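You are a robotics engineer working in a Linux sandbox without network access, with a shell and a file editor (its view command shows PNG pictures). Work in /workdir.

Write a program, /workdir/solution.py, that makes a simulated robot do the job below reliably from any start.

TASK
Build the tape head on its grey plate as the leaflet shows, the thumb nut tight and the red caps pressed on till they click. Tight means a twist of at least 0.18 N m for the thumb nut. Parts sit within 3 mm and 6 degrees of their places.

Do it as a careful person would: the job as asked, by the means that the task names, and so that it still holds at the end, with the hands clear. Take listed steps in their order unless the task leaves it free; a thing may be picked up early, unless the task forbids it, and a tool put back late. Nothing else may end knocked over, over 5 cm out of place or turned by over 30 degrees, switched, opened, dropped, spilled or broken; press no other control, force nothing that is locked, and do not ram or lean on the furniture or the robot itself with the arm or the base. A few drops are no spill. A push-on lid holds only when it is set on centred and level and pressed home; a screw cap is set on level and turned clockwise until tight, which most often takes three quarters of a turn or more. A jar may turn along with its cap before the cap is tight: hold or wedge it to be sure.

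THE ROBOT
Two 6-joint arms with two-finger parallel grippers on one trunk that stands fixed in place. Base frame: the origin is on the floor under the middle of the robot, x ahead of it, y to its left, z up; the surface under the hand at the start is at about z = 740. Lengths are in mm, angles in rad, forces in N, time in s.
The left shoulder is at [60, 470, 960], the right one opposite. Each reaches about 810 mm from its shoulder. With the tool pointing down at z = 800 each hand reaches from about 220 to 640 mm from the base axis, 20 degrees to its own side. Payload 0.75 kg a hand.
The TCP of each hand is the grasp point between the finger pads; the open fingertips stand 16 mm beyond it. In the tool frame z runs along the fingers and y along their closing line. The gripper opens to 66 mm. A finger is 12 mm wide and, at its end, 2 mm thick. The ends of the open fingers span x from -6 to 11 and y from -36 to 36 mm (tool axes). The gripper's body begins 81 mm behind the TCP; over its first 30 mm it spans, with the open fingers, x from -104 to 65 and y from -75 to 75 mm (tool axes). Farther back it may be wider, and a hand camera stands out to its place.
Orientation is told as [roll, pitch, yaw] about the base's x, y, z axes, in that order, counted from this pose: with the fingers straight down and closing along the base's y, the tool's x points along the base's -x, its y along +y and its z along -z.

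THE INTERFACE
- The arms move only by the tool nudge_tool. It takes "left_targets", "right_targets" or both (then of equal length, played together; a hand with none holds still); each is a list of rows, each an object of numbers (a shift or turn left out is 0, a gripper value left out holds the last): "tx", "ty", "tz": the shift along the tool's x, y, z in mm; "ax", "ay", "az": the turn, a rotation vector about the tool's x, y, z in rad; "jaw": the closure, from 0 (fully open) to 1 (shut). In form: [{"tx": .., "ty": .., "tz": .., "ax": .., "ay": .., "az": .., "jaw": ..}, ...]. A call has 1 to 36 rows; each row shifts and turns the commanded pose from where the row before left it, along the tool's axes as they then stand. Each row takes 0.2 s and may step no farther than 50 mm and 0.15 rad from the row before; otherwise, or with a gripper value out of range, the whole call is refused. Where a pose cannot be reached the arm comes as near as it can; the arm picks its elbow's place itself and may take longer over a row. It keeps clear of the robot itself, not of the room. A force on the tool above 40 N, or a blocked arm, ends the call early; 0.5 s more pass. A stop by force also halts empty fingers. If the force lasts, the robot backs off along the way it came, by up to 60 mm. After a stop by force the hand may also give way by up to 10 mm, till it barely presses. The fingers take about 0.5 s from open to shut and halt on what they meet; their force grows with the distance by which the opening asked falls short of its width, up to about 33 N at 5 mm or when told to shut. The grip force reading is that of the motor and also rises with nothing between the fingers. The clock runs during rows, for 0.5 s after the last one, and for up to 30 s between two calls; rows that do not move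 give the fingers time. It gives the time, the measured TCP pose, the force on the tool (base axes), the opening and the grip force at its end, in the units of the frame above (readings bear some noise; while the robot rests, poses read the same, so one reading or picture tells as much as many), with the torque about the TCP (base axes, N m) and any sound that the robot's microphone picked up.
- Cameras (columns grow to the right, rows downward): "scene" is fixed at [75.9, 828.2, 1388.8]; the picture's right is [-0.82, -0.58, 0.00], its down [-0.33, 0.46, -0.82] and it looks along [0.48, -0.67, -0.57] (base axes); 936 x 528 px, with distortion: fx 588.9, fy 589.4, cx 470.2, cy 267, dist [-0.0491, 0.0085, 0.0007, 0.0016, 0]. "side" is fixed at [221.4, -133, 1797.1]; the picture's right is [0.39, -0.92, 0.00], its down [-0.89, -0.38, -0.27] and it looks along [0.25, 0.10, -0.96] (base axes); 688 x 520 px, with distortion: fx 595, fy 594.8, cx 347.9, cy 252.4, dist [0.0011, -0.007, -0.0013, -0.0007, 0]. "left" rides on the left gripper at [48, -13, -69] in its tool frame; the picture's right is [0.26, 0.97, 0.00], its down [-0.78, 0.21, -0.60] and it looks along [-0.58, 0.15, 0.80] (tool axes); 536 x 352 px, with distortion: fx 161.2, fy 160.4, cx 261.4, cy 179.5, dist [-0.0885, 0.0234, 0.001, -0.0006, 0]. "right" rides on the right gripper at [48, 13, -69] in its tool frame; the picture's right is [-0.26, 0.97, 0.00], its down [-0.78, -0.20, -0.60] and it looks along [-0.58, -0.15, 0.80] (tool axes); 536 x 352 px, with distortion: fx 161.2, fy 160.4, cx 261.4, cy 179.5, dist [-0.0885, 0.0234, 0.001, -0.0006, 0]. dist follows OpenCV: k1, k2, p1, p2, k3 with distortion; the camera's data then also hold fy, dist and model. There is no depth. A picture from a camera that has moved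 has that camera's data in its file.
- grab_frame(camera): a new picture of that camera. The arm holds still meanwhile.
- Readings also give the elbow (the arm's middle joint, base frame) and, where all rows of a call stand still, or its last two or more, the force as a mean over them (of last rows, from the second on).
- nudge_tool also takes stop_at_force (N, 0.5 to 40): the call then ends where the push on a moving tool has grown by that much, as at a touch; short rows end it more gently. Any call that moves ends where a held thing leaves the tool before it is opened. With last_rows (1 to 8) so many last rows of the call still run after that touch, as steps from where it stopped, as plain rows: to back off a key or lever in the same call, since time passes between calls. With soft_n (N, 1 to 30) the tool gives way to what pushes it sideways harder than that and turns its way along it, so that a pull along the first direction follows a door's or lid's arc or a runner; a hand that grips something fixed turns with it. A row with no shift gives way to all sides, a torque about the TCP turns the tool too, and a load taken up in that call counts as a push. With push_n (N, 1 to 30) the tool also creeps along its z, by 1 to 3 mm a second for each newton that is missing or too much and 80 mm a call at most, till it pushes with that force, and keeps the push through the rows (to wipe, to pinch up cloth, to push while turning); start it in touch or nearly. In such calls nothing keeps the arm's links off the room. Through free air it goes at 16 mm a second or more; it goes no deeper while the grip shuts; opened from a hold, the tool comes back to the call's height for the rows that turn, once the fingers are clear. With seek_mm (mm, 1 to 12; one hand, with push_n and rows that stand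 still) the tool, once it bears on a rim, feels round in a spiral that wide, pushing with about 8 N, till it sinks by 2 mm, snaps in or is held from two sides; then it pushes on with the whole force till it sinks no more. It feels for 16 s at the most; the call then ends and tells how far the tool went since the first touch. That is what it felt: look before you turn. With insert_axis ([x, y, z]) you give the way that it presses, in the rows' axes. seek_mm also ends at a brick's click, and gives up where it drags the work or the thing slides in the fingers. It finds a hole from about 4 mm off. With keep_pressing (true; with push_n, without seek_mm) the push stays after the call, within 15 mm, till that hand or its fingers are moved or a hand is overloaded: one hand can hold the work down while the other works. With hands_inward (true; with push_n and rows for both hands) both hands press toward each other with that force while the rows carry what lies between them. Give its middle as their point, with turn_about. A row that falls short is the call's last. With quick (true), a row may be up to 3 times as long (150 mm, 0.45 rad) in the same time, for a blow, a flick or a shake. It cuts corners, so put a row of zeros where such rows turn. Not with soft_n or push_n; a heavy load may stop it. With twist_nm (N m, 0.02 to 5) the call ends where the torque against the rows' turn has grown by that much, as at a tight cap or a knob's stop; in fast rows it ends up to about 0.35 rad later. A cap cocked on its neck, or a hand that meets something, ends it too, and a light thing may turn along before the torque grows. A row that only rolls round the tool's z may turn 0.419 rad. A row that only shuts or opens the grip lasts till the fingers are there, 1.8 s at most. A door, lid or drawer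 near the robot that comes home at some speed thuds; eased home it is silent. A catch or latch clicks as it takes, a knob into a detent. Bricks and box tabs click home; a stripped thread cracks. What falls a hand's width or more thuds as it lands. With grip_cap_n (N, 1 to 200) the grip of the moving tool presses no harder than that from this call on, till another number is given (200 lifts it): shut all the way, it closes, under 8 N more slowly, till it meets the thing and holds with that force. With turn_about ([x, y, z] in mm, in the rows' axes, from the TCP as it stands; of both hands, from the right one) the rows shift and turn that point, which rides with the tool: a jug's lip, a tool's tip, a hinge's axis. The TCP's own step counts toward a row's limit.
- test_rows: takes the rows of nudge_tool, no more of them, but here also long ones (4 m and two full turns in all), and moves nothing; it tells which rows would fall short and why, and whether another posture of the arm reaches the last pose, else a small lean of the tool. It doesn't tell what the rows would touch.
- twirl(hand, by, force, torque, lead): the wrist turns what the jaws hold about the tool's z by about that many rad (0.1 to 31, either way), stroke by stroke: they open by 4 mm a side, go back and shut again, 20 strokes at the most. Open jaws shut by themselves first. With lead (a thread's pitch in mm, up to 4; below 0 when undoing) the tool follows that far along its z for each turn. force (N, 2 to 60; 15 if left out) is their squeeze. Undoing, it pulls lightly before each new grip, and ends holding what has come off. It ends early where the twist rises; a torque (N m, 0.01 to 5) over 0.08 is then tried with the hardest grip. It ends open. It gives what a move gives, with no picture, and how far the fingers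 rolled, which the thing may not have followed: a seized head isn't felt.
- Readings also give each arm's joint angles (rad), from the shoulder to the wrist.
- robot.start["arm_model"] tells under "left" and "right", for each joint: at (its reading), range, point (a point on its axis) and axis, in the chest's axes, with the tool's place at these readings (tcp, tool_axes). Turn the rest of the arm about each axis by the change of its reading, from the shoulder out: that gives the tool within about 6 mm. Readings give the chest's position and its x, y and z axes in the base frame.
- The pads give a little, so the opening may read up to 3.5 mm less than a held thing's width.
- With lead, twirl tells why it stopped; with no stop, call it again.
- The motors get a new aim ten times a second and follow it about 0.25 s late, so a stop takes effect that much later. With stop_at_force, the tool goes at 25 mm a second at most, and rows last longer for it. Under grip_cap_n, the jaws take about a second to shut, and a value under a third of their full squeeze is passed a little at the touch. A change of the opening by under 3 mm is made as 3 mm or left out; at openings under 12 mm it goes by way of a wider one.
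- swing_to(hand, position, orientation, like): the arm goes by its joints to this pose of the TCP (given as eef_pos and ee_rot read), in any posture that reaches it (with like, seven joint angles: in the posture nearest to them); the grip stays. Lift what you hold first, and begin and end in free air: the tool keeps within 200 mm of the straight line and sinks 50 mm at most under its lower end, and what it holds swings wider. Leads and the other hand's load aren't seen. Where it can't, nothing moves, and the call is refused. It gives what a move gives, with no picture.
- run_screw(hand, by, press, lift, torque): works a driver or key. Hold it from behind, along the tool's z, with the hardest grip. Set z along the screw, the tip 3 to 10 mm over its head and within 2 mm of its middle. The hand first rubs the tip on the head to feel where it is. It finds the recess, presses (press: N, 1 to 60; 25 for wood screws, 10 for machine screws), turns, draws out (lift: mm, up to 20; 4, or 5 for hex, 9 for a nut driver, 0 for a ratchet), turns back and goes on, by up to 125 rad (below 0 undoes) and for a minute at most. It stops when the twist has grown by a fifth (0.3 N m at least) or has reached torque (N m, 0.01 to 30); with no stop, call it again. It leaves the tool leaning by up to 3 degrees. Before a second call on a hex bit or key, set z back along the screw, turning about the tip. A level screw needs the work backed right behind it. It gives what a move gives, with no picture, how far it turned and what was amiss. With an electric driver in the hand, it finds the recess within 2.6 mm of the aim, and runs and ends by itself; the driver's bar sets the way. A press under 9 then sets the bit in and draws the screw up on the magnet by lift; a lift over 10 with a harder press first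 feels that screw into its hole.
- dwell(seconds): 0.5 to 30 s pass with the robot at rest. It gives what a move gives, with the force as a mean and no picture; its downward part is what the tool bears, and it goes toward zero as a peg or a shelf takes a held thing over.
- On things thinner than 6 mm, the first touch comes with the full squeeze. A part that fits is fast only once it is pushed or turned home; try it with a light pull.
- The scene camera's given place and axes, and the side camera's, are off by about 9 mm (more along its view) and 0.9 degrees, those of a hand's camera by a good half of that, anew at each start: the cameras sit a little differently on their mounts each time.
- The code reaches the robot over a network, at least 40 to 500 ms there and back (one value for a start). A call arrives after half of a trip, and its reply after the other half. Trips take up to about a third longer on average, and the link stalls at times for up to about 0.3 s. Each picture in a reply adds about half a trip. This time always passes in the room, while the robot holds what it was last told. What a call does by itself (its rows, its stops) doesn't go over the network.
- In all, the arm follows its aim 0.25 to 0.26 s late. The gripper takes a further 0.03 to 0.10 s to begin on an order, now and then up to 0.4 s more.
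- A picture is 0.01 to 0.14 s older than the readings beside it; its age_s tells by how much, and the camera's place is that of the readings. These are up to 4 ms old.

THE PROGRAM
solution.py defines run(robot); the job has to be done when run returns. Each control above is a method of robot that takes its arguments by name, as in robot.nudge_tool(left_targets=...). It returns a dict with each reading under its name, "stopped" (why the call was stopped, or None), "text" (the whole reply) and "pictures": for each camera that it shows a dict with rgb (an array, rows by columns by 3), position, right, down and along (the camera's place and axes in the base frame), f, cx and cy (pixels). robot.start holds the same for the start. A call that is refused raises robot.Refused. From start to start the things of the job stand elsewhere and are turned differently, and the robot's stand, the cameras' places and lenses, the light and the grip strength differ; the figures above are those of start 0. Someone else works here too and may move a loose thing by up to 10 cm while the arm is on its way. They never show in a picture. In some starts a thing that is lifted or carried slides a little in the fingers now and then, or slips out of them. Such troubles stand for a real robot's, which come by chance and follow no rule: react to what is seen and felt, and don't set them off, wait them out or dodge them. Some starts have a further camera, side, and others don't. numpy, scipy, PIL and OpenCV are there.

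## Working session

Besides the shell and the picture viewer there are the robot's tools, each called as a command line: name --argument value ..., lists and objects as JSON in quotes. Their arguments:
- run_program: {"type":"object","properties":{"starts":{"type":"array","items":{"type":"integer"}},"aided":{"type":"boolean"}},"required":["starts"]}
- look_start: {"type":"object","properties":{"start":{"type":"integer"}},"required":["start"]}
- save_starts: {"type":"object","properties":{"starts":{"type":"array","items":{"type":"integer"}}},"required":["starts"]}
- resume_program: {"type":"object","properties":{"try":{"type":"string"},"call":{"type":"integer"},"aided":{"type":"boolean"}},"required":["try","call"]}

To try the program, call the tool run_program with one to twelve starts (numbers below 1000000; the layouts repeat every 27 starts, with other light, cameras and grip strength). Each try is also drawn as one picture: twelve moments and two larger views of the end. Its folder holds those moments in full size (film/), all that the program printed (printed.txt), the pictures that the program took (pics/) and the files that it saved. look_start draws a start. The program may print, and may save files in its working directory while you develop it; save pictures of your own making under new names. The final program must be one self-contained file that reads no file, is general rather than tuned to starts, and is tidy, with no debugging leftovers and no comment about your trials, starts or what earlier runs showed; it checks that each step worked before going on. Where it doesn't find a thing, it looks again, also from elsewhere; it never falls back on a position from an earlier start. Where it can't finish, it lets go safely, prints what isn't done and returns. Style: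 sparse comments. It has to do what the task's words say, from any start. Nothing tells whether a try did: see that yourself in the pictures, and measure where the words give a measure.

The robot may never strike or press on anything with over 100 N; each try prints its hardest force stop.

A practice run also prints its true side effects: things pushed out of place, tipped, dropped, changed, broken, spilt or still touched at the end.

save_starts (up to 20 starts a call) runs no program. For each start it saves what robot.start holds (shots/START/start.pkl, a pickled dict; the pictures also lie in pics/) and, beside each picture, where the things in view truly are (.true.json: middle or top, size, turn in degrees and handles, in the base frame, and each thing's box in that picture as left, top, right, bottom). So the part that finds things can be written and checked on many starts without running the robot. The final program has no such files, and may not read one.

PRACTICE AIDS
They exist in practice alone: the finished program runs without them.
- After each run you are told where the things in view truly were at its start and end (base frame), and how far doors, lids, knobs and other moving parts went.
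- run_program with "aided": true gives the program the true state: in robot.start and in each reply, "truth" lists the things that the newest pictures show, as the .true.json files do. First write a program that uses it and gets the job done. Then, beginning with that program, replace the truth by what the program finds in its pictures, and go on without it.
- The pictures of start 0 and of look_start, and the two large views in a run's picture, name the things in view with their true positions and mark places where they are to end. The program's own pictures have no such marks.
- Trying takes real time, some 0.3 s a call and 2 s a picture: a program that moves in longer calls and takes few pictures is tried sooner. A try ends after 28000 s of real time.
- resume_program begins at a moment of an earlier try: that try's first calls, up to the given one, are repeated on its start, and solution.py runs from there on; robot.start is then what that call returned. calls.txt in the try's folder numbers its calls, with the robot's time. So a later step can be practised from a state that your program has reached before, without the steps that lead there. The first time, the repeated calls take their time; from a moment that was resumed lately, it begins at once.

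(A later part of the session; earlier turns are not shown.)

run_program --starts '[1,3]' --aided true

```text
start 1: the program crashed; ended at 710 s after 260 calls; force stops 0; side effects: none; picture: runs/009_start1/film.png
truly, at the start (base frame, mm): brake ring middle [421.0, 449.0, 745.0], turned -81.0 degrees; reel hub middle [337.0, 329.0, 757.0], turned 18.0 degrees; amber tape roll middle [585.0, 400.0, 755.0], turned 135.0 degrees; clamp disc middle [545.0, -284.0, 748.0], turned -162.0 degrees; spacer sleeve middle [414.0, -250.0, 746.0], turned -86.0 degrees; guide roller middle [300.0, -172.0, 759.0], turned 141.0 degrees; pinch roller middle [641.0, -206.0, 759.0], turned -102.0 degrees; guide roller middle [381.0, -296.0, 759.0], turned 91.0 degrees; felt wiper middle [405.0, -134.0, 763.0], turned 61.0 degrees; thumb nut middle [634.0, -291.0, 748.0], turned 90.0 degrees; retaining cap middle [398.0, -197.0, 747.0], turned -82.0 degrees; retaining cap middle [496.0, -116.0, 747.0], turned -145.0 degrees; retaining cap middle [554.0, -161.0, 747.0], turned -21.0 degrees; tape head plate middle [435.0, 78.0, 789.0], turned -90.0 degrees; leaflet middle [611.0, 78.0, 883.0], turned -90.0 degrees; red plug middle [219.0, -434.0, 746.0], turned -90.0 degrees
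truly, at the end (base frame, mm): brake ring middle [435.0, 138.0, 759.0], turned -141.0 degrees; reel hub middle [435.0, 138.0, 781.0], turned 1.0 degrees; amber tape roll middle [436.0, 139.0, 783.0], turned 64.0 degrees; clamp disc middle [435.0, 138.0, 806.0], turned 54.0 degrees; spacer sleeve middle [435.0, 138.0, 820.0], turned -160.0 degrees; guide roller middle [300.0, -172.0, 759.0], turned 141.0 degrees; pinch roller middle [641.0, -206.0, 759.0], turned -102.0 degrees; guide roller middle [381.0, -296.0, 759.0], turned 91.0 degrees; felt wiper middle [405.0, -134.0, 763.0], turned 61.0 degrees; thumb nut middle [435.0, 138.0, 841.0], turned 128.0 degrees; retaining cap middle [398.0, -197.0, 747.0], turned -82.0 degrees; retaining cap middle [496.0, -116.0, 747.0], turned -145.0 degrees; retaining cap middle [554.0, -161.0, 747.0], turned -21.0 degrees; tape head plate middle [435.0, 78.0, 789.0], turned -90.0 degrees; leaflet middle [611.0, 78.0, 883.0], turned -90.0 degrees; red plug middle [219.0, -434.0, 746.0], turned -90.0 degrees
[-0.5  0.2 16.5]
246 look left [ 0.01 -0.27  0.06  0.65 -0.53  0.09] hub:30/0.60 roll:68/0.48 disc:89/0.64 roller:7/0.36 nut:28/0.57 plate:104/0.80 leaflet:53/0.76
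     held [ 0.32  0.04 -0.19 -0.35  2.62  0.01] w 28.3 [435.22 138.12 841.15] [([435.0, 138.0, 842.0], 0)]
   <247 twirl> fingers rolled: 5.76 | strokes: 9
[-0.75  0.82  1.15  0.04  1.16  2.53] [-0.87 -0.48 28.1 ] 44.4
248 look left [ 0.2  -0.1  -0.08 -0.2   0.52 -0.11] hub:28/0.78 roll:85/0.51 disc:101/0.64 roller:15/0.86 wiper:87/0.73 nut:37/0.58 cap:12/0.00 cap:14/0.44 plate:232/0.87 leaflet:24/0.00
   <249 twirl> fingers rolled: 1.466 | strokes: 3
[-0.75  0.87  1.15  0.05  1.11  2.7 ] [ 2.33 -4.06  1.63] 65.8
250 look left [ 0.12 -0.28  0.01  0.72 -1.22  0.48] hub:32/0.81 roll:72/0.55 disc:92/0.62 roller:58/0.78 wiper:27/0.27 nut:38/0.78 plate:200/0.90 leaflet:8/0.00
   <251 twirl> fingers rolled: 2.077 | strokes: 4 | stopped: the arm has no room for the strokes
[-0.75  0.86  1.17  0.05  1.1   3.06] [-1.59  1.14  0.87] 29.0
252 look left [-0.34  0.18  0.02  0.71  0.    0.58] hub:25/0.67 roll:62/0.77 disc:83/0.74 nut:38/0.75 plate:147/0.82 leaflet:34/0.03
   <253 twirl> fingers rolled: 0.052 | strokes: 3 | stopped: the arm has no room for the strokes
[-0.76  0.86  1.18  0.07  1.1   3.06] [-3.01  0.84  0.18] 29.0
254 look left [ 0.09 -0.31  0.07  0.79 -0.56 -0.35] hub:23/0.58 roll:64/0.64 disc:82/0.65 nut:38/0.66 plate:135/0.85 leaflet:35/0.14
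   <255 twirl> fingers rolled: 0.052 | strokes: 3 | stopped: the arm has no room for the strokes
[-0.77  0.86  1.18  0.09  1.09  3.05] [-2.52  0.57  0.39] 29.0
256 look left [-0.21 -0.08 -0.05  0.12 -0.62  0.28] hub:24/0.60 roll:64/0.57 disc:83/0.71 nut:35/0.76 plate:130/0.81 leaflet:36/0.24
259 look left [ 0.07  0.07 -0.17 -1.49  0.3  -1.17] hub:27/0.67 roll:89/0.59 disc:114/0.69 nut:38/0.56 plate:148/0.87 leaflet:43/0.34
seated [-0.09  0.1   5.31 -0.48 -0.48  0.  ]
Traceback (most recent call last):
  File "solution.py", line 1043, in run
    for s in J.sites: J.fill(s)
                      ~~~~~~^^^
  File "solution.py", line 990, in fill
    (cost, grasp, heading, spot, last_heading), part = min(plans, key=lambda pair: pair[0][0])
    ^^^^^^^^^^^^^^^^^^^^^^^^^^^^^^^^^^^^^^^^^^
ValueError: not enough values to unpack (expected 5, got 1)

start 3: the program crashed; ended at 100 s after 60 calls; force stops 0; side effects: none; picture: runs/009_start3/film.png
truly, at the start (base frame, mm): brake ring middle [358.0, 492.0, 745.0], turned 70.0 degrees; reel hub middle [488.0, 448.0, 757.0], turned -59.0 degrees; amber tape roll middle [675.0, 391.0, 755.0], turned -151.0 degrees; clamp disc middle [632.0, -240.0, 748.0], turned 58.0 degrees; spacer sleeve middle [460.0, -66.0, 746.0], turned -7.0 degrees; guide roller middle [345.0, -176.0, 759.0], turned 130.0 degrees; pinch roller middle [408.0, -60.0, 759.0], turned 3.0 degrees; guide roller middle [358.0, -246.0, 759.0], turned 169.0 degrees; felt wiper middle [530.0, -98.0, 763.0], turned -126.0 degrees; thumb nut middle [429.0, -122.0, 748.0], turned 75.0 degrees; retaining cap middle [376.0, 181.0, 747.0], turned -151.0 degrees; retaining cap middle [498.0, -268.0, 747.0], turned 78.0 degrees; retaining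 cap middle [342.0, 34.0, 747.0], turned 169.0 degrees; tape head plate middle [485.0, 128.0, 789.0], turned -90.0 degrees; red plug middle [269.0, -384.0, 746.0], turned -90.0 degrees; red lead middle [383.0, -400.0, 743.0]
truly, at the end (base frame, mm): brake ring middle [485.0, 188.0, 759.0], turned -36.0 degrees; reel hub middle [410.0, 504.0, 757.0], turned -62.0 degrees; amber tape roll middle [675.0, 391.0, 755.0], turned -151.0 degrees; clamp disc middle [632.0, -240.0, 748.0], turned 58.0 degrees; spacer sleeve middle [460.0, -66.0, 746.0], turned -7.0 degrees; guide roller middle [345.0, -176.0, 759.0], turned 130.0 degrees; pinch roller middle [408.0, -60.0, 759.0], turned 3.0 degrees; guide roller middle [358.0, -246.0, 759.0], turned 169.0 degrees; felt wiper middle [530.0, -98.0, 763.0], turned -126.0 degrees; thumb nut middle [429.0, -122.0, 748.0], turned 75.0 degrees; retaining cap middle [376.0, 181.0, 747.0], turned -151.0 degrees; retaining cap middle [498.0, -268.0, 747.0], turned 78.0 degrees; retaining cap middle [342.0, 34.0, 747.0], turned 169.0 degrees; red plug middle [269.0, -416.0, 746.0], turned -90.0 degrees; red plug middle [269.0, -384.0, 746.0], turned -90.0 degrees; purple plug middle [269.0, -449.0, 746.0], turned -90.0 degrees
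False 0.6735577106095729 None -1.1853897482032998
18 look left [-2.93 -0.85  0.49 -2.06 -5.76 -1.51] ring:108/0.86 hub:66/0.80
21 look left [-0.08  0.19 -0.3  -0.13  1.05 -0.25] ring:101/0.66 hub:20/0.55
27 look left [-0.08 -0.07  0.07 -0.79  0.28  0.57] ring:76/0.64 hub:44/0.59
     held [ 1.91  0.12  0.03 -0.07  0.01  0.05] w 41.0 [361.78 491.58 766.14] [([360.0, 490.0, 767.0], 1)]
29 look left [-0.9  -0.39  0.09  2.36 -0.57 -1.24] ring:78/0.57 disc:22/0.32 roller:11/0.63 wiper:16/0.75 cap:35/0.57 plate:95/0.71
     held [ 2.08  0.15 -0.07  0.02 -1.8   0.09] w 41.0 [485.34 191.35 861.52] [([485.0, 193.0, 863.0], 1)]
33 look left [-0.08 -0.07  0.05  0.32  0.05 -0.38] ring:78/0.66 disc:22/0.37 roller:4/0.31 wiper:17/0.79 cap:36/0.58 plate:94/0.75
     held [ 2.17  0.16 -0.13  0.25 -2.17  0.12] w 41.0 [484.54 188.25 847.58] [([484.0, 190.0, 849.0], 1)]
aligned [ 0.12 -0.48 -1.02  1.33 -0.19]
97.5 [ 0.49  0.35  0.84 -2.58  2.6 ] [-0.3 -0.7  4.1]
94.5 [  1.89  -0.33   2.88 -10.57   5.16] [0.3 0.2 4.4]
90.5 [-0.13  0.5   0.32 -1.72 -0.01] [-1.2  0.9  2.5]
85.5 [ 0.63 -0.17  1.22 -4.46  1.45] [-2.3  1.6  3.1]
79.5 [ 0.24  0.58  1.82 -2.16  1.11] [-3.3  2.4  5.7]
71.5 [ 0.76 -1.83  2.45 -8.17  4.99] [-3.6  1.2  3.1]
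58.5 [ 0.82 -1.42  2.68 -7.55  2.41] [-2.7 -0.4  5.5]
43.5 [ 0.75 -1.54  2.36 -7.52  3.64] [ 0.7 -1.6  4.4]
28.5 [ 0.39 -1.56  2.51 -8.29  5.81] [-3.3  2.4  3.5]
14 [ 0.72 -1.54  0.84 -7.68  4.98] [-7.   1.7  4.7]
12.5 [ 0.32 -1.43  1.37 -2.98  2.22] [-5.5  2.   5.9]
51 look left [-0.28  0.26 -0.19 -0.1  -0.26  0.51] ring:51/0.74 disc:22/0.30 wiper:34/0.74 cap:10/0.58 cap:35/0.49 plate:163/0.75
seated [-0.02  0.04 -1.4  -0.09 -0.   -0.  ]
PLAN reel hub 0.14195369586345824 left 0.15 False -0.05197133511865746 None -0.5855514138633469
54 look left [-0.26  0.36  0.08 -1.91 -0.29  0.48] hub:76/0.02 roll:41/0.68 plate:13/0.36
57 look left [-0.18 -0.04 -0.11  0.08  0.15 -0.01] hub:73/0.00 roll:39/0.84
Traceback (most recent call last):
  File "solution.py", line 1043, in run
    for s in J.sites: J.fill(s)
                      ~~~~~~^^^
  File "solution.py", line 992, in fill
    self.pick(part, grasp, heading)
    ~~~~~~~~~^^^^^^^^^^^^^^^^^^^^^^
  File "solution.py", line 909, in pick
    raise Retry('missed it')
<run_path>.Retry: missed it
```

```bash
cd /workdir; ls; ls src dev runs; wc -l src/*.py dev/*.py; cat dev/build.sh
```

```text
__pycache__
dev
pics
runs
shots
solution.py
src
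start0
v
dev:
ba.pkl
ba.py
build.sh
common.py
eng.py
expA.py
expB.py
expC.py
expD.py
expE.py
fing.py
fing2.py
harness.py
kin.py
lib.py
mo.py
t1.py
t10.py
t11.py
t12.py
t13.py
t14.py
t2.py
t3.py
t4.py
t5.py
t6.py
t7.py
t8.py
t9.py

runs:
002_start1
004_start1
005_start1
005_start2
006_start1
006_start13
006_start8
007_start1
007_start2
007_start3
008_start1
008_start3
009_start1
009_start3

src:
a_geom.py
b_things.py
c_view.py
d_world.py
e_arm.py
f_room.py
g_plan.py
j_job.py
  166 src/a_geom.py
   80 src/b_things.py
  127 src/c_view.py
   98 src/d_world.py
  189 src/e_arm.py
   74 src/f_room.py
   51 src/g_plan.py
  211 src/j_job.py
   97 dev/ba.py
   42 dev/common.py
   71 dev/eng.py
   16 dev/expA.py
   36 dev/expB.py
   23 dev/expC.py
   56 dev/expD.py
   17 dev/expE.py
   18 dev/fing.py
   51 dev/fing2.py
   31 dev/harness.py
   43 dev/kin.py
   11 dev/lib.py
    4 dev/mo.py
    9 dev/t1.py
   23 dev/t10.py
    8 dev/t11.py
   23 dev/t12.py
   15 dev/t13.py
   21 dev/t14.py
   12 dev/t2.py
   35 dev/t3.py
   44 dev/t4.py
   30 dev/t5.py
   11 dev/t6.py
    5 dev/t7.py
   18 dev/t8.py
   19 dev/t9.py
 1785 total
#!/bin/sh
cd /workdir; if [ -n "$1" ]; then cat src/[a-y]_*.py dev/harness.py dev/$1.py > solution.py; else cat src/[a-z]_*.py > solution.py; fi; python3 -m py_compile solution.py
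```

```bash
cd /workdir; cat src/a_geom.py src/b_things.py
```

```text
"""Builds the tape head with two soft arms, guided by their hand cameras.

Lengths are in mm, and heights count from the bench top. Poses are 4 x 4 matrices; small
changes of a pose are six numbers, a shift in mm and a rotation vector in mrad.
"""
import functools
import itertools

import cv2
import numpy as np
from scipy.spatial import ConvexHull
from scipy.spatial.transform import Rotation

BENCH = 740.0
X, Y, Z = range(3)


# ---------------------------------------------------------------- geometry

def shift(x=0.0, y=0.0, z=0.0):
    pose = np.eye(4)
    pose[:3, 3] = x, y, z
    return pose


def turn(axis, angle):
    pose, i, j = np.eye(4), (axis + 1) % 3, (axis + 2) % 3
    pose[i, i] = pose[j, j] = np.cos(angle)
    pose[j, i] = np.sin(angle)
    pose[i, j] = -pose[j, i]
    return pose


def change(six):
    pose = shift(*six[:3])
    pose[:3, :3] = cv2.Rodrigues(np.asarray(six[3:], float) / 1000)[0]
    return pose


def as_six(pose):
    return np.r_[pose[:3, 3], Rotation.from_matrix(pose[:3, :3]).as_rotvec() * 1000]


def inv(pose):
    back = np.eye(4)
    back[:3, :3] = pose[:3, :3].T
    back[:3, 3] = -pose[:3, 3] @ pose[:3, :3]
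    return back


def carry(pose, points):
    return points @ pose[:3, :3].T + pose[:3, 3]


def norm(vectors):
    return np.sqrt(np.sum(np.square(vectors), -1))


def wrap(angle, period=2 * np.pi):
    return (angle + period / 2) % period - period / 2


def circle(count):
    angle = np.arange(count) * 2 * np.pi / count
    return np.stack([np.cos(angle), np.sin(angle), 0 * angle], 1)


def line(a, b, step=2.5):
    a, b = np.asarray(a, float), np.asarray(b, float)
    count = max(2, int(norm(b - a) / step))
    return a + (np.arange(count)[:, None] + 0.5) / count * (b - a)


def slopes(pose_at, state, slots, frame):
    """How a pose changes, in the axes of frame, with the given slots of the state."""
    before, after = inv(frame), inv(pose_at(state)) @ frame
    out = np.zeros((6, len(state)))
    for slot in slots:
        moved = state.copy()
        moved[slot] += 1e-4
        d = (before @ pose_at(moved) @ after - np.eye(4)) * 1e4
        out[:, slot] = d[0, 3], d[1, 3], d[2, 3], d[2, 1] * 1e3, d[0, 2] * 1e3, d[1, 0] * 1e3
    return out


class Tube:
    """An upright cylinder. Its crisp edges: b(ottom), t(op), s(ides), h(ole)."""

    def __init__(self, low, high, radius, bore=0.0, edges='btsh', at=(0.0, 0.0)):
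        self.low, self.high, self.radius, self.bore = low, high, radius, bore
        self.edges, self.at = edges, np.array([*at, 0.0])
        around = circle(int(8 + radius * 0.7))
        levels = np.linspace(low, high, 2 + int((high - low) / 9))
        self.skin = np.vstack([self.at + around * radius + (0, 0, z) for z in levels])

    def outline(self, eye):
        """Yields edge points with their tangents and outward directions."""
        for edge, radius, z, out, up in (('b', self.radius, self.low, 1, -1),
                                         ('t', self.radius, self.high, 1, 1),
                                         ('h', self.bore, self.high, -1, 1)):
            if edge in self.edges and radius:
                around = circle(int(np.clip(radius * 3, 20, 90)))
                yield (self.at + around * radius + (0, 0, z), np.cross((0, 0, 1), around),
                       around * out + (0, 0, up))
        away = (eye - self.at)[:2]
        if 's' in self.edges and norm(away) > self.radius:
            for side in (1, -1):
                angle = np.arctan2(away[1], away[0]) + side * np.arccos(self.radius / norm(away))
                out = np.array([np.cos(angle), np.sin(angle), 0])
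                foot = self.at + out * self.radius
                yield line(foot + (0, 0, self.low), foot + (0, 0, self.high), 2), (0, 0, 1), out

    def hides(self, points, eye, grow):
        ray = eye - points + 1e-9
        a = (self.low - grow - points[:, Z]) / ray[:, Z]
        b = (self.high + grow - points[:, Z]) / ray[:, Z]
        enter, leave = np.maximum(np.minimum(a, b), 0), np.minimum(np.maximum(a, b), 1)
        start, ray = (points - self.at)[:, :2], ray[:, :2]
        nearest = np.clip(-np.sum(start * ray, 1) / np.sum(ray * ray, 1), enter, leave)
        least, first, last = (norm(start + t[:, None] * ray) for t in (nearest, enter, leave))
        return (leave > enter) & (least < self.radius + grow) & (np.maximum(first, last) > self.bore - grow)

    def gap(self, points):
        reach = norm((points - self.at)[:, :2])
        inward = self.bore - reach if self.bore else -np.inf
        return np.maximum(np.maximum(reach - self.radius, inward),
                          np.maximum(self.low - points[:, Z], points[:, Z] - self.high))


class Hull:
    """A convex solid, with crisp edges given as (from, to, outward direction)."""

    def __init__(self, corners, edges=()):
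        self.skin, self.edges = np.array(corners, float), edges
        self.planes = np.unique(ConvexHull(self.skin).equations.round(4), axis=0)

    def outline(self, eye):
        for a, b, out in self.edges:
            along = np.subtract(b, a)
            yield line(a, b, 1.5 + norm(along) / 100), along / norm(along), out

    def hides(self, points, eye, grow):
        height = points @ self.planes[:, :3].T + self.planes[:, 3] - grow
        rate = (eye - points) @ self.planes[:, :3].T + 1e-9
        enter = np.where(rate < 0, -height / rate, 0).max(1)
        leave = np.where(rate > 0, -height / rate, 1).min(1)
        return np.minimum(leave, 1) > np.maximum(enter, 0)

    def gap(self, points):
        return (points @ self.planes[:, :3].T + self.planes[:, 3]).max(1)


def box(xs, ys, zs, edges='', pose=np.eye(4), step=None):
    spans, crisp = np.array([xs, ys, zs], float), []
    for axis, ends in itertools.product(range(3), itertools.product((0, 1), repeat=2)):
        if ('s' if axis == Z else 'bt'[ends[1]]) in edges:
            others, pair, out = [k for k in range(3) if k != axis], np.zeros((2, 3)), np.zeros(3)
            pair[:, axis], pair[:, others] = spans[axis], spans[others, ends]
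            out[others] = 2 * np.array(ends) - 1
            crisp.append((*carry(pose, pair), pose[:3, :3] @ out))
    solid = Hull(carry(pose, np.array(list(itertools.product(*spans)))), crisp)
    if step:
        grid = [np.linspace(a, b, 2 + int((b - a) / step)) for a, b in spans]
        solid.skin = carry(pose, np.array(list(itertools.product(*grid))))
    return solid


# ---------------------------------------------------------------- the things of the job

class Kind:
    """A shape with its colour and, for a part, where the finger pads take it."""

    def __init__(self, name, tint, solids, width=0.0, grip_height=0.0, depth=6.0, aside=0.0, play=10.0):
        self.name, self.tint, self.solids = name, tint, solids
        self.width, self.grip_height, self.depth, self.aside, self.play = width, grip_height, depth, aside, play
        self.skin = np.vstack([solid.skin for solid in solids])
        self.height, self.radius = self.skin[:, Z].max(), norm(self.skin[:, :2]).max()


SPINDLE, POCKET = (0.0, 60.0), (-40.0, -104.0)
NEAR_POST, MIDDLE_POST, END_POST = (-36.0, -52.0), (42.0, -28.0), (36.0, -98.0)
MAT, PLATE_TOP, SPINDLE_TOP, POST_TOP, POCKET_TOP = 1.2, 13.7, 98.5, 70.0, 25.3

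PLATE = Kind('plate', 'grey', [
    box((-68, 68), (-125, 125), (0, PLATE_TOP), 'bts', step=12),
    Tube(PLATE_TOP, 81, 6, 0, 'bs', SPINDLE), Tube(81, SPINDLE_TOP, 4, 0, 's', SPINDLE),
    box((-16.5, 16.5), (-10.5, 10.5), (PLATE_TOP, POCKET_TOP), 't', shift(*POCKET), step=8),
    *[tube for post in (NEAR_POST, MIDDLE_POST, END_POST) for tube in (
        Tube(PLATE_TOP, 22, 7, 0, 'bts', post), Tube(22, 61, 5, 0, 'ts', post),
        Tube(61, POST_TOP, 4, 0, 'ts', post))]])
LEAFLET = Kind('leaflet', 'pale', [
    box((0, 2), (-210, 210), (0, 300), 'bs', turn(Y, 0.349), step=14),
    box((2, 145), (-210, 210), (0, 3), step=20),
    Hull([(x, y, z) for x, z in ((3, 0), (145, 0), (55, 145)) for y in (-190, 190)])])
RING = Kind('brake ring', 'brown', [Tube(0, 10.2, 22, 6.15)], 44, 7, 4.5)
HUB = Kind('reel hub', 'dark', [Tube(0, 3.4, 60, 0, 'bt'), Tube(3.4, 29, 36.5, 34.2, 'tsh'),
                                Tube(3.4, 33.7, 11.8, 6.15, 'th')], 23.6, 26, 8, play=6)
ROLL = Kind('tape roll', 'brown', [Tube(0, 30.3, 54.9, 37.3)], 17.6, 25, 5, aside=46.1, play=7)
DISC = Kind('clamp disc', 'blue', [Tube(0, 3.4, 45.8, 0, 'bt'), Tube(3.4, 15.3, 14.5, 6.1, 'bth')], 29, 11, 5)
SLEEVE = Kind('spacer sleeve', 'pale', [Tube(0, 11.8, 11.1, 6.2, 'th')], 22, 7.5, 5)
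NUT = Kind('thumb nut', 'yellow', [Tube(0, 17, 15.2, 4.2, 'th')], 30, 12, 6)
GUIDE = Kind('guide roller', 'pale', [Tube(0, 4, 14.2, 0, 'b'), Tube(4, 35, 11, 0, 's'),
                                      Tube(35, 38, 14.2, 5.25, 'th')], 28, 26, 6)
PINCH = Kind('pinch roller', 'dark', [Tube(0, 36.9, 15.8, 5.25)], 32, 25, 8)
CAP = Kind('red cap', 'red', [Tube(0, 12.4, 8.9, 0, 'bts')], 18, 8, 5)
WIPER = Kind('felt wiper', 'felt', [box((-7, 7), (-12.8, 12.8), (0, 45.6), 'bts', step=7)], 26, 34, 8)
PARTS = {RING: 1, HUB: 1, ROLL: 1, DISC: 1, SLEEVE: 1, NUT: 1, PINCH: 1, GUIDE: 2, CAP: 3, WIPER: 1}


class Site:
    """A part's place on the plate: the heights of its foot when home and where it first meets its pin."""

    def __init__(self, kind, at, seat, entry):
        self.kind, self.at, self.seat, self.entry, self.part = kind, at, seat, entry, None


def leaflet_steps():
    posts = NEAR_POST, MIDDLE_POST, END_POST
    return [Site(RING, SPINDLE, 14, SPINDLE_TOP), Site(HUB, SPINDLE, 24, SPINDLE_TOP), Site(ROLL, SPINDLE, 27, 53),
            Site(DISC, SPINDLE, 58, SPINDLE_TOP), Site(SLEEVE, SPINDLE, 74, SPINDLE_TOP),
            Site(NUT, SPINDLE, 86, SPINDLE_TOP),
            *[Site(kind, post, 22, POST_TOP) for kind, post in zip((PINCH, GUIDE, GUIDE), posts)],
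            *[Site(CAP, post, 61, POST_TOP) for post in posts], Site(WIPER, POCKET, 14, POCKET_TOP)]


@functools.lru_cache(maxsize=64)
def fingers(opening):
    """Two wedges and their thumb loops, in the tool frame."""
    wedges, loops = [], []
    for side in (1, -1):
        def point(x, out, back):
            return x, side * (opening / 2 + out), 16 - back
        far = [point(-1.79 - 0.356 * back, 0.08 + 0.098 * back, back) for back in (2, 58)]
        near = [point(7.96 + 0.203 * back, 2.23 + 0.429 * back, back) for back in (2, 44)]
        tip = [point(x, 0, 0) for x in (1, 6.6)]
        wedges.append(Hull([point(x, out, back) for back in (0, 62) for x in (-1.8 - 0.356 * back, 8 + 0.203 * back)
                            for out in (0.08 + 0.098 * back, 2.23 + 0.46 * back)],
                           [(*far, (-1, -side, 0)), (*near, (1, side, 0)), (*tip, (0, -side, 1))]))
        loops.append(Hull([point(x, out, back) for out in (7, 36)
                           for x, back in ((14, 46), (22, 51), (26, 62), (22, 90), (-24, 90), (-24, 62))]))
    return wedges, loops


HAND = [box((-30, 25), (-72, 72), (-112, -72)), box((-112, -20), (-26, 26), (-150, -81)),
        box((25, 66), (-28, 28), (-110, -56)), box((-40, 40), (-42, 42), (-240, -110))]
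```

```bash
cd /workdir; cat src/c_view.py src/d_world.py
```

```text
# ---------------------------------------------------------------- pictures

class View:
    """One picture of a hand camera, with its colours sorted into tints."""

    def __init__(self, picture):
        self.lens = [picture[key] for key in ('f', 'fy', 'cx', 'cy')] + list(picture['dist'][:4])
        self.rgb = cv2.GaussianBlur(np.asarray(picture['rgb'], np.float32), (0, 0), 0.6)
        self.rows, self.columns = self.rgb.shape[:2]
        some = self.rgb[::3, ::3].reshape(-1, 3)
        most, least = some.max(1), some.min(1)
        neutral = some[(most > 70) & (most < 245) & (least > 0.7 * most)]
        cast = np.median(neutral / neutral.mean(1, keepdims=True), 0) if len(neutral) > 200 else 1
        hue, saturation, value = cv2.split(cv2.cvtColor(self.rgb / np.float32(cast), cv2.COLOR_RGB2HSV))
        green = (hue > 130) & (hue < 195)
        bench = green & (saturation > 0.4) & (value > 40)
        value = value / (np.percentile(value[bench], 60) if bench.sum() > 500 else 125)
        colour, warm = (saturation - 0.3) * value, (hue + 30) % 360 - 30
        bench = green & (colour > 0.07)
        dull = ~bench & (colour < 0.1)
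        yellow = (warm > 30) & (warm < 110) & (saturation > 0.1) & (value > 0.45)
        masks = {'bench': bench, 'grey': dull, 'dark': dull & (value < 0.85), 'pale': dull & (value > 0.55),
                 'red': (warm < 12) & (saturation > 0.3) & (value > 0.3),
                 'brown': (warm > 5) & (warm < 50) & (saturation > 0.2) & (value > 0.2),
                 'blue': (hue > 200) & (hue < 250) & (saturation > 0.4) & (value > 0.4),
                 'yellow': yellow, 'felt': yellow | dull & (value < 0.5), 'finger': dull & (value < 0.6)}
        self.tints = {name: cv2.GaussianBlur(mask.astype(np.float32), (0, 0), 0.7) for name, mask in masks.items()}

    def pixels(self, points):
        fx, fy, cx, cy, k1, k2, p1, p2 = self.lens
        depth = np.maximum(points[..., Z], 1e-3)
        x, y = np.clip(points[..., X] / depth, -5, 5), np.clip(points[..., Y] / depth, -5, 5)
        r2 = x * x + y * y
        k = 1 + k1 * r2 + k2 * r2 * r2
        return np.stack([fx * (x * k + 2 * p1 * x * y + p2 * (r2 + 2 * x * x)) + cx,
                         fy * (y * k + p1 * (r2 + 2 * y * y) + 2 * p2 * x * y) + cy], -1)

    def shows(self, pixels):
        u, v = pixels[..., 0], pixels[..., 1]
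        return (u > 5) & (u < self.columns - 6) & (v > 5) & (v < self.rows - 6)

    @staticmethod
    def sample(image, pixels, method=cv2.INTER_LINEAR):
        return cv2.remap(image, pixels.astype(np.float32), None, method, borderMode=cv2.BORDER_REPLICATE)

    def across(self, image, pixels, normals, reach):
        """Profiles of the image across an edge, from inside to outside in half pixels."""
        steps = np.arange(-int(2 * reach), int(2 * reach) + 1) / 2
        middle = pixels[:, None] + steps[:, None] * normals[:, None]
        beside = (normals[:, ::-1] * (1, -1))[:, None]
        return steps, sum(self.sample(image, middle + k * beside, cv2.INTER_CUBIC) for k in (-1, 0, 1)) / 3


def peak(steps, strength, reach):
    """The place and height of the best peak within reach in each profile."""
    window = np.exp(-0.5 * (steps / reach[:, None]) ** 2) * (np.abs(steps) <= reach[:, None])
    rows, best = np.arange(len(strength)), np.clip(np.argmax(strength * window, 1), 1, len(steps) - 2)
    a, b, c = (strength[rows, best + k] for k in (-1, 0, 1))
    between = np.clip(0.5 * (a - c) / np.minimum(a - 2 * b + c, -1e-6), -1, 1)
    return steps[best] + between / 2, np.where((b >= a) & (b >= c), b, 0)


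class Track:
    """The edges of one body in one view, and how they pull on its pose before the camera."""

    def __init__(self, view, body, slope):
        self.view, self.body, self.slope = view, body, slope
        self.count, self.match, self.first_reach = 0, 0.0, None

    def select(self, pose, blinds):
        """Picks the edge points in sight; blinds are (pose, solids, margin) of what may hide them."""
        solids, eye = self.body.kind.solids, inv(pose)[:3, 3]
        edges = [np.broadcast_arrays(*edge) for solid in solids for edge in solid.outline(eye)]
        points, tangents, outward = (np.vstack(part) for part in zip(*edges))
        if not self.body.parent:
            points[:, Z] = np.maximum(points[:, Z], MAT)
        seen = carry(pose, points)
        keep = np.nonzero(self.view.shows(self.view.pixels(seen)) & (seen[:, Z] > 20))[0]
        for solid in solids:
            keep = keep[~solid.hides(points[keep], eye, -0.15)]
        for other, hiders, margin in blinds:
            back = inv(other)
            for solid in hiders:
                keep = keep[~solid.hides(carry(back, seen[keep]), back[:3, 3], margin)]
        self.points, self.tangents, self.outward = points[keep], tangents[keep], outward[keep]
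        beyond = self.points + 0.8 * self.outward
        self.rim = ~np.any([solid.hides(2 * beyond - eye, eye, -0.15) for solid in solids], 0)
        self.count = len(keep)

    def project(self, pose):
        seen = carry(pose, self.points)
        pixels = self.view.pixels(seen)
        rates = np.stack([self.view.pixels(seen + step) - pixels for step in np.eye(3) * 0.01], 2) * 100
        along, out = (np.einsum('nij,nj->ni', rates, v @ pose[:3, :3].T) for v in (self.tangents, self.outward))
        normals = along[:, ::-1] * (1, -1) / (norm(along)[:, None] + 1e-9)
        normals *= np.where(np.sum(normals * out, 1) < 0, -1, 1)[:, None]
        pull = np.einsum('nij,ni->nj', rates, normals)
        return pixels, normals, np.hstack([pull, np.cross(seen, pull) / 1000]), np.minimum(norm(along), 1.2)

    def measure(self, pose, doubt, narrowing):
        """Normal equations for a change of pose. Far edges are sought by tint, near ones by contrast."""
        view, tint = self.view, self.body.kind.tint
        pixels, normals, rows, spacing = self.project(pose)
        spread = np.sqrt(np.maximum(np.sum(rows @ doubt * rows, 1), 0))
        reach = np.clip(np.minimum(2.5 * spread + 1.5, 24) * narrowing, 1.5, 24)
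        steps, mask = view.across(view.tints[tint], pixels, normals, reach.max() + 2.5)
        miss, height = peak(steps, -np.gradient(mask, axis=1), reach)
        trust = (self.rim & (height > 0.07)) * 1.0
        near = np.nonzero(reach < 3)[0]
        if len(near):
            steps, colours = view.across(view.rgb, pixels[near], normals[near], 5)
            slope = 2 * np.gradient(colours, axis=1)
            on_bench, green = peak(steps, slope @ ((0, 1, -1) if tint == 'blue' else (-1, 1, 0)), reach[near])
            anywhere, contrast = peak(steps, norm(slope), reach[near])
            outside = view.sample(view.tints['bench'], (pixels[near] + (on_bench[:, None] + 2) * normals[near])[None])[0]
            clear = self.rim[near] & (outside > 0.5) & (green > 10)
            miss[near] = np.where(clear, on_bench, anywhere)
            trust[near] = np.where(clear, 1, 0.6 * (contrast > 12))
        scale = np.maximum(0.35, reach / 4)
        weight = trust * spacing / 4 / (scale ** 2 + miss ** 2)
        self.pixels, self.good = pixels, (trust > 0) & (np.abs(miss) < 0.8)
        inside = view.sample(view.tints[tint], (pixels - 1.5 * normals)[None])[0] > 0.4
        self.size = spacing[self.rim].sum()
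        self.match = np.sum((self.good & inside)[self.rim] * spacing[self.rim]) / max(self.size, 1e-6)
        return rows.T @ (weight[:, None] * rows), rows.T @ (weight * miss)


# ---------------------------------------------------------------- where things are

STANDING = np.array([1, 1, 0.02, 0.05, 0.05, 0.05])


class Body:
    """A thing that stands on the bench, or rides on a parent: the plate or an arm."""

    def __init__(self, kind, slots, parent=None):
        self.kind, self.slots, self.parent, self.base = kind, slots, parent, np.eye(4)
        self.sightings = 0

    def pose_at(self, state):
        pose = self.base @ change(state[self.slots])
        return self.parent.pose_at(state) @ pose if self.parent else pose

    def all_slots(self):
        return np.r_[self.slots, self.parent.slots] if self.parent else self.slots


class World:
    """One Kalman filter over the errors of both arms and the poses of all bodies."""

    def __init__(self):
        self.state, self.cover, self.bodies = np.zeros(0), np.zeros((0, 0)), []

    def new_slots(self, sigmas):
        slots = len(self.state) + np.arange(len(sigmas))
        self.state, self.cover = np.pad(self.state, (0, len(sigmas))), np.pad(self.cover, (0, len(sigmas)))
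        self.loosen(slots, sigmas)
        return slots

    def loosen(self, slots, sigmas, keep=1.0):
        self.state[slots] *= keep
        self.cover[slots] *= keep
        self.cover[:, slots] *= keep
        self.cover[slots, slots] += np.square(sigmas)

    def pose(self, thing):
        return thing.pose_at(self.state)

    def put(self, body, pose, sigmas, parent=None):
        body.parent, body.base = parent, inv(self.pose(parent)) @ pose if parent else pose
        self.loosen(body.slots, sigmas, keep=0.0)

    def add(self, kind, pose, sigmas):
        body = Body(kind, self.new_slots(np.zeros(6)))
        self.put(body, pose, sigmas)
        self.bodies.append(body)
        return body

    def blinds(self, arm, state, body=None):
        """What stands before or near a body as the camera sees it, in the camera's frame."""
        back = inv(arm.camera_at(state))
        out = [(back @ arm.pose_at(state), arm.wedges + arm.loops, 0.8)]
        aim = (back @ body.pose_at(state))[:3, 3] if body else None
        for other in self.bodies:
            pose = back @ other.pose_at(state)
            if body:
                spans = sum((b.kind.radius + b.kind.height) / norm(c) for b, c in ((body, aim), (other, pose[:3, 3])))
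                if other is body or norm(aim / norm(aim) - pose[:3, 3] / norm(pose[:3, 3])) > spans:
                    continue
            out.append((pose, other.kind.solids, 0.8 if other.parent is arm else 0.4))
        return out

    def fit(self, view, arm, bodies, cover=None):
        """The state, its covariance and the tracks that the view would give; nothing is kept."""
        cover = self.cover if cover is None else cover
        state, known = self.state.copy(), np.linalg.inv(cover)
        camera = arm.camera_at(state)
        own = slopes(arm.camera_at, state, arm.slots, camera)
        tracks = [Track(view, body, slopes(body.pose_at, state, body.all_slots(), camera) - own) for body in bodies]
        for step, narrowing in enumerate((1, 0.75, 0.55, 0.4, 0.28, 0.2, 0.13, 0.09, 0.06, 0.06)):
            back, weight, pull = inv(arm.camera_at(state)), known.copy(), known @ (self.state - state)
            for track in tracks:
                pose = back @ track.body.pose_at(state)
                if step == 0 or norm(pose[:3, 3] - track.chosen_at) > 3:
                    track.select(pose, self.blinds(arm, state, track.body) if track.body is not arm.jaws else [])
                    track.chosen_at = pose[:3, 3]
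                if track.count >= 6:
                    a, b = track.measure(pose, track.slope @ cover @ track.slope.T, narrowing)
                    weight += track.slope.T @ a @ track.slope
                    pull += track.slope.T @ b
            state = state + np.linalg.solve(weight, pull)
        cover = np.linalg.inv(weight)
        return state, (cover + cover.T) / 2, {track.body: track for track in tracks if track.count >= 6}

    def learn(self, view, arm, bodies):
        """Takes in a view, leaving out the bodies that don't match it, and returns the tracks."""
        state, cover, tracks = self.fit(view, arm, bodies)
        matching = [body for body, track in tracks.items() if track.match > 0.3]
        if any(track.good.sum() > 3 for body, track in tracks.items() if body not in matching):
            state, cover, again = self.fit(view, arm, matching)
            tracks.update(again)
        self.state, self.cover = state, cover
        return tracks
```

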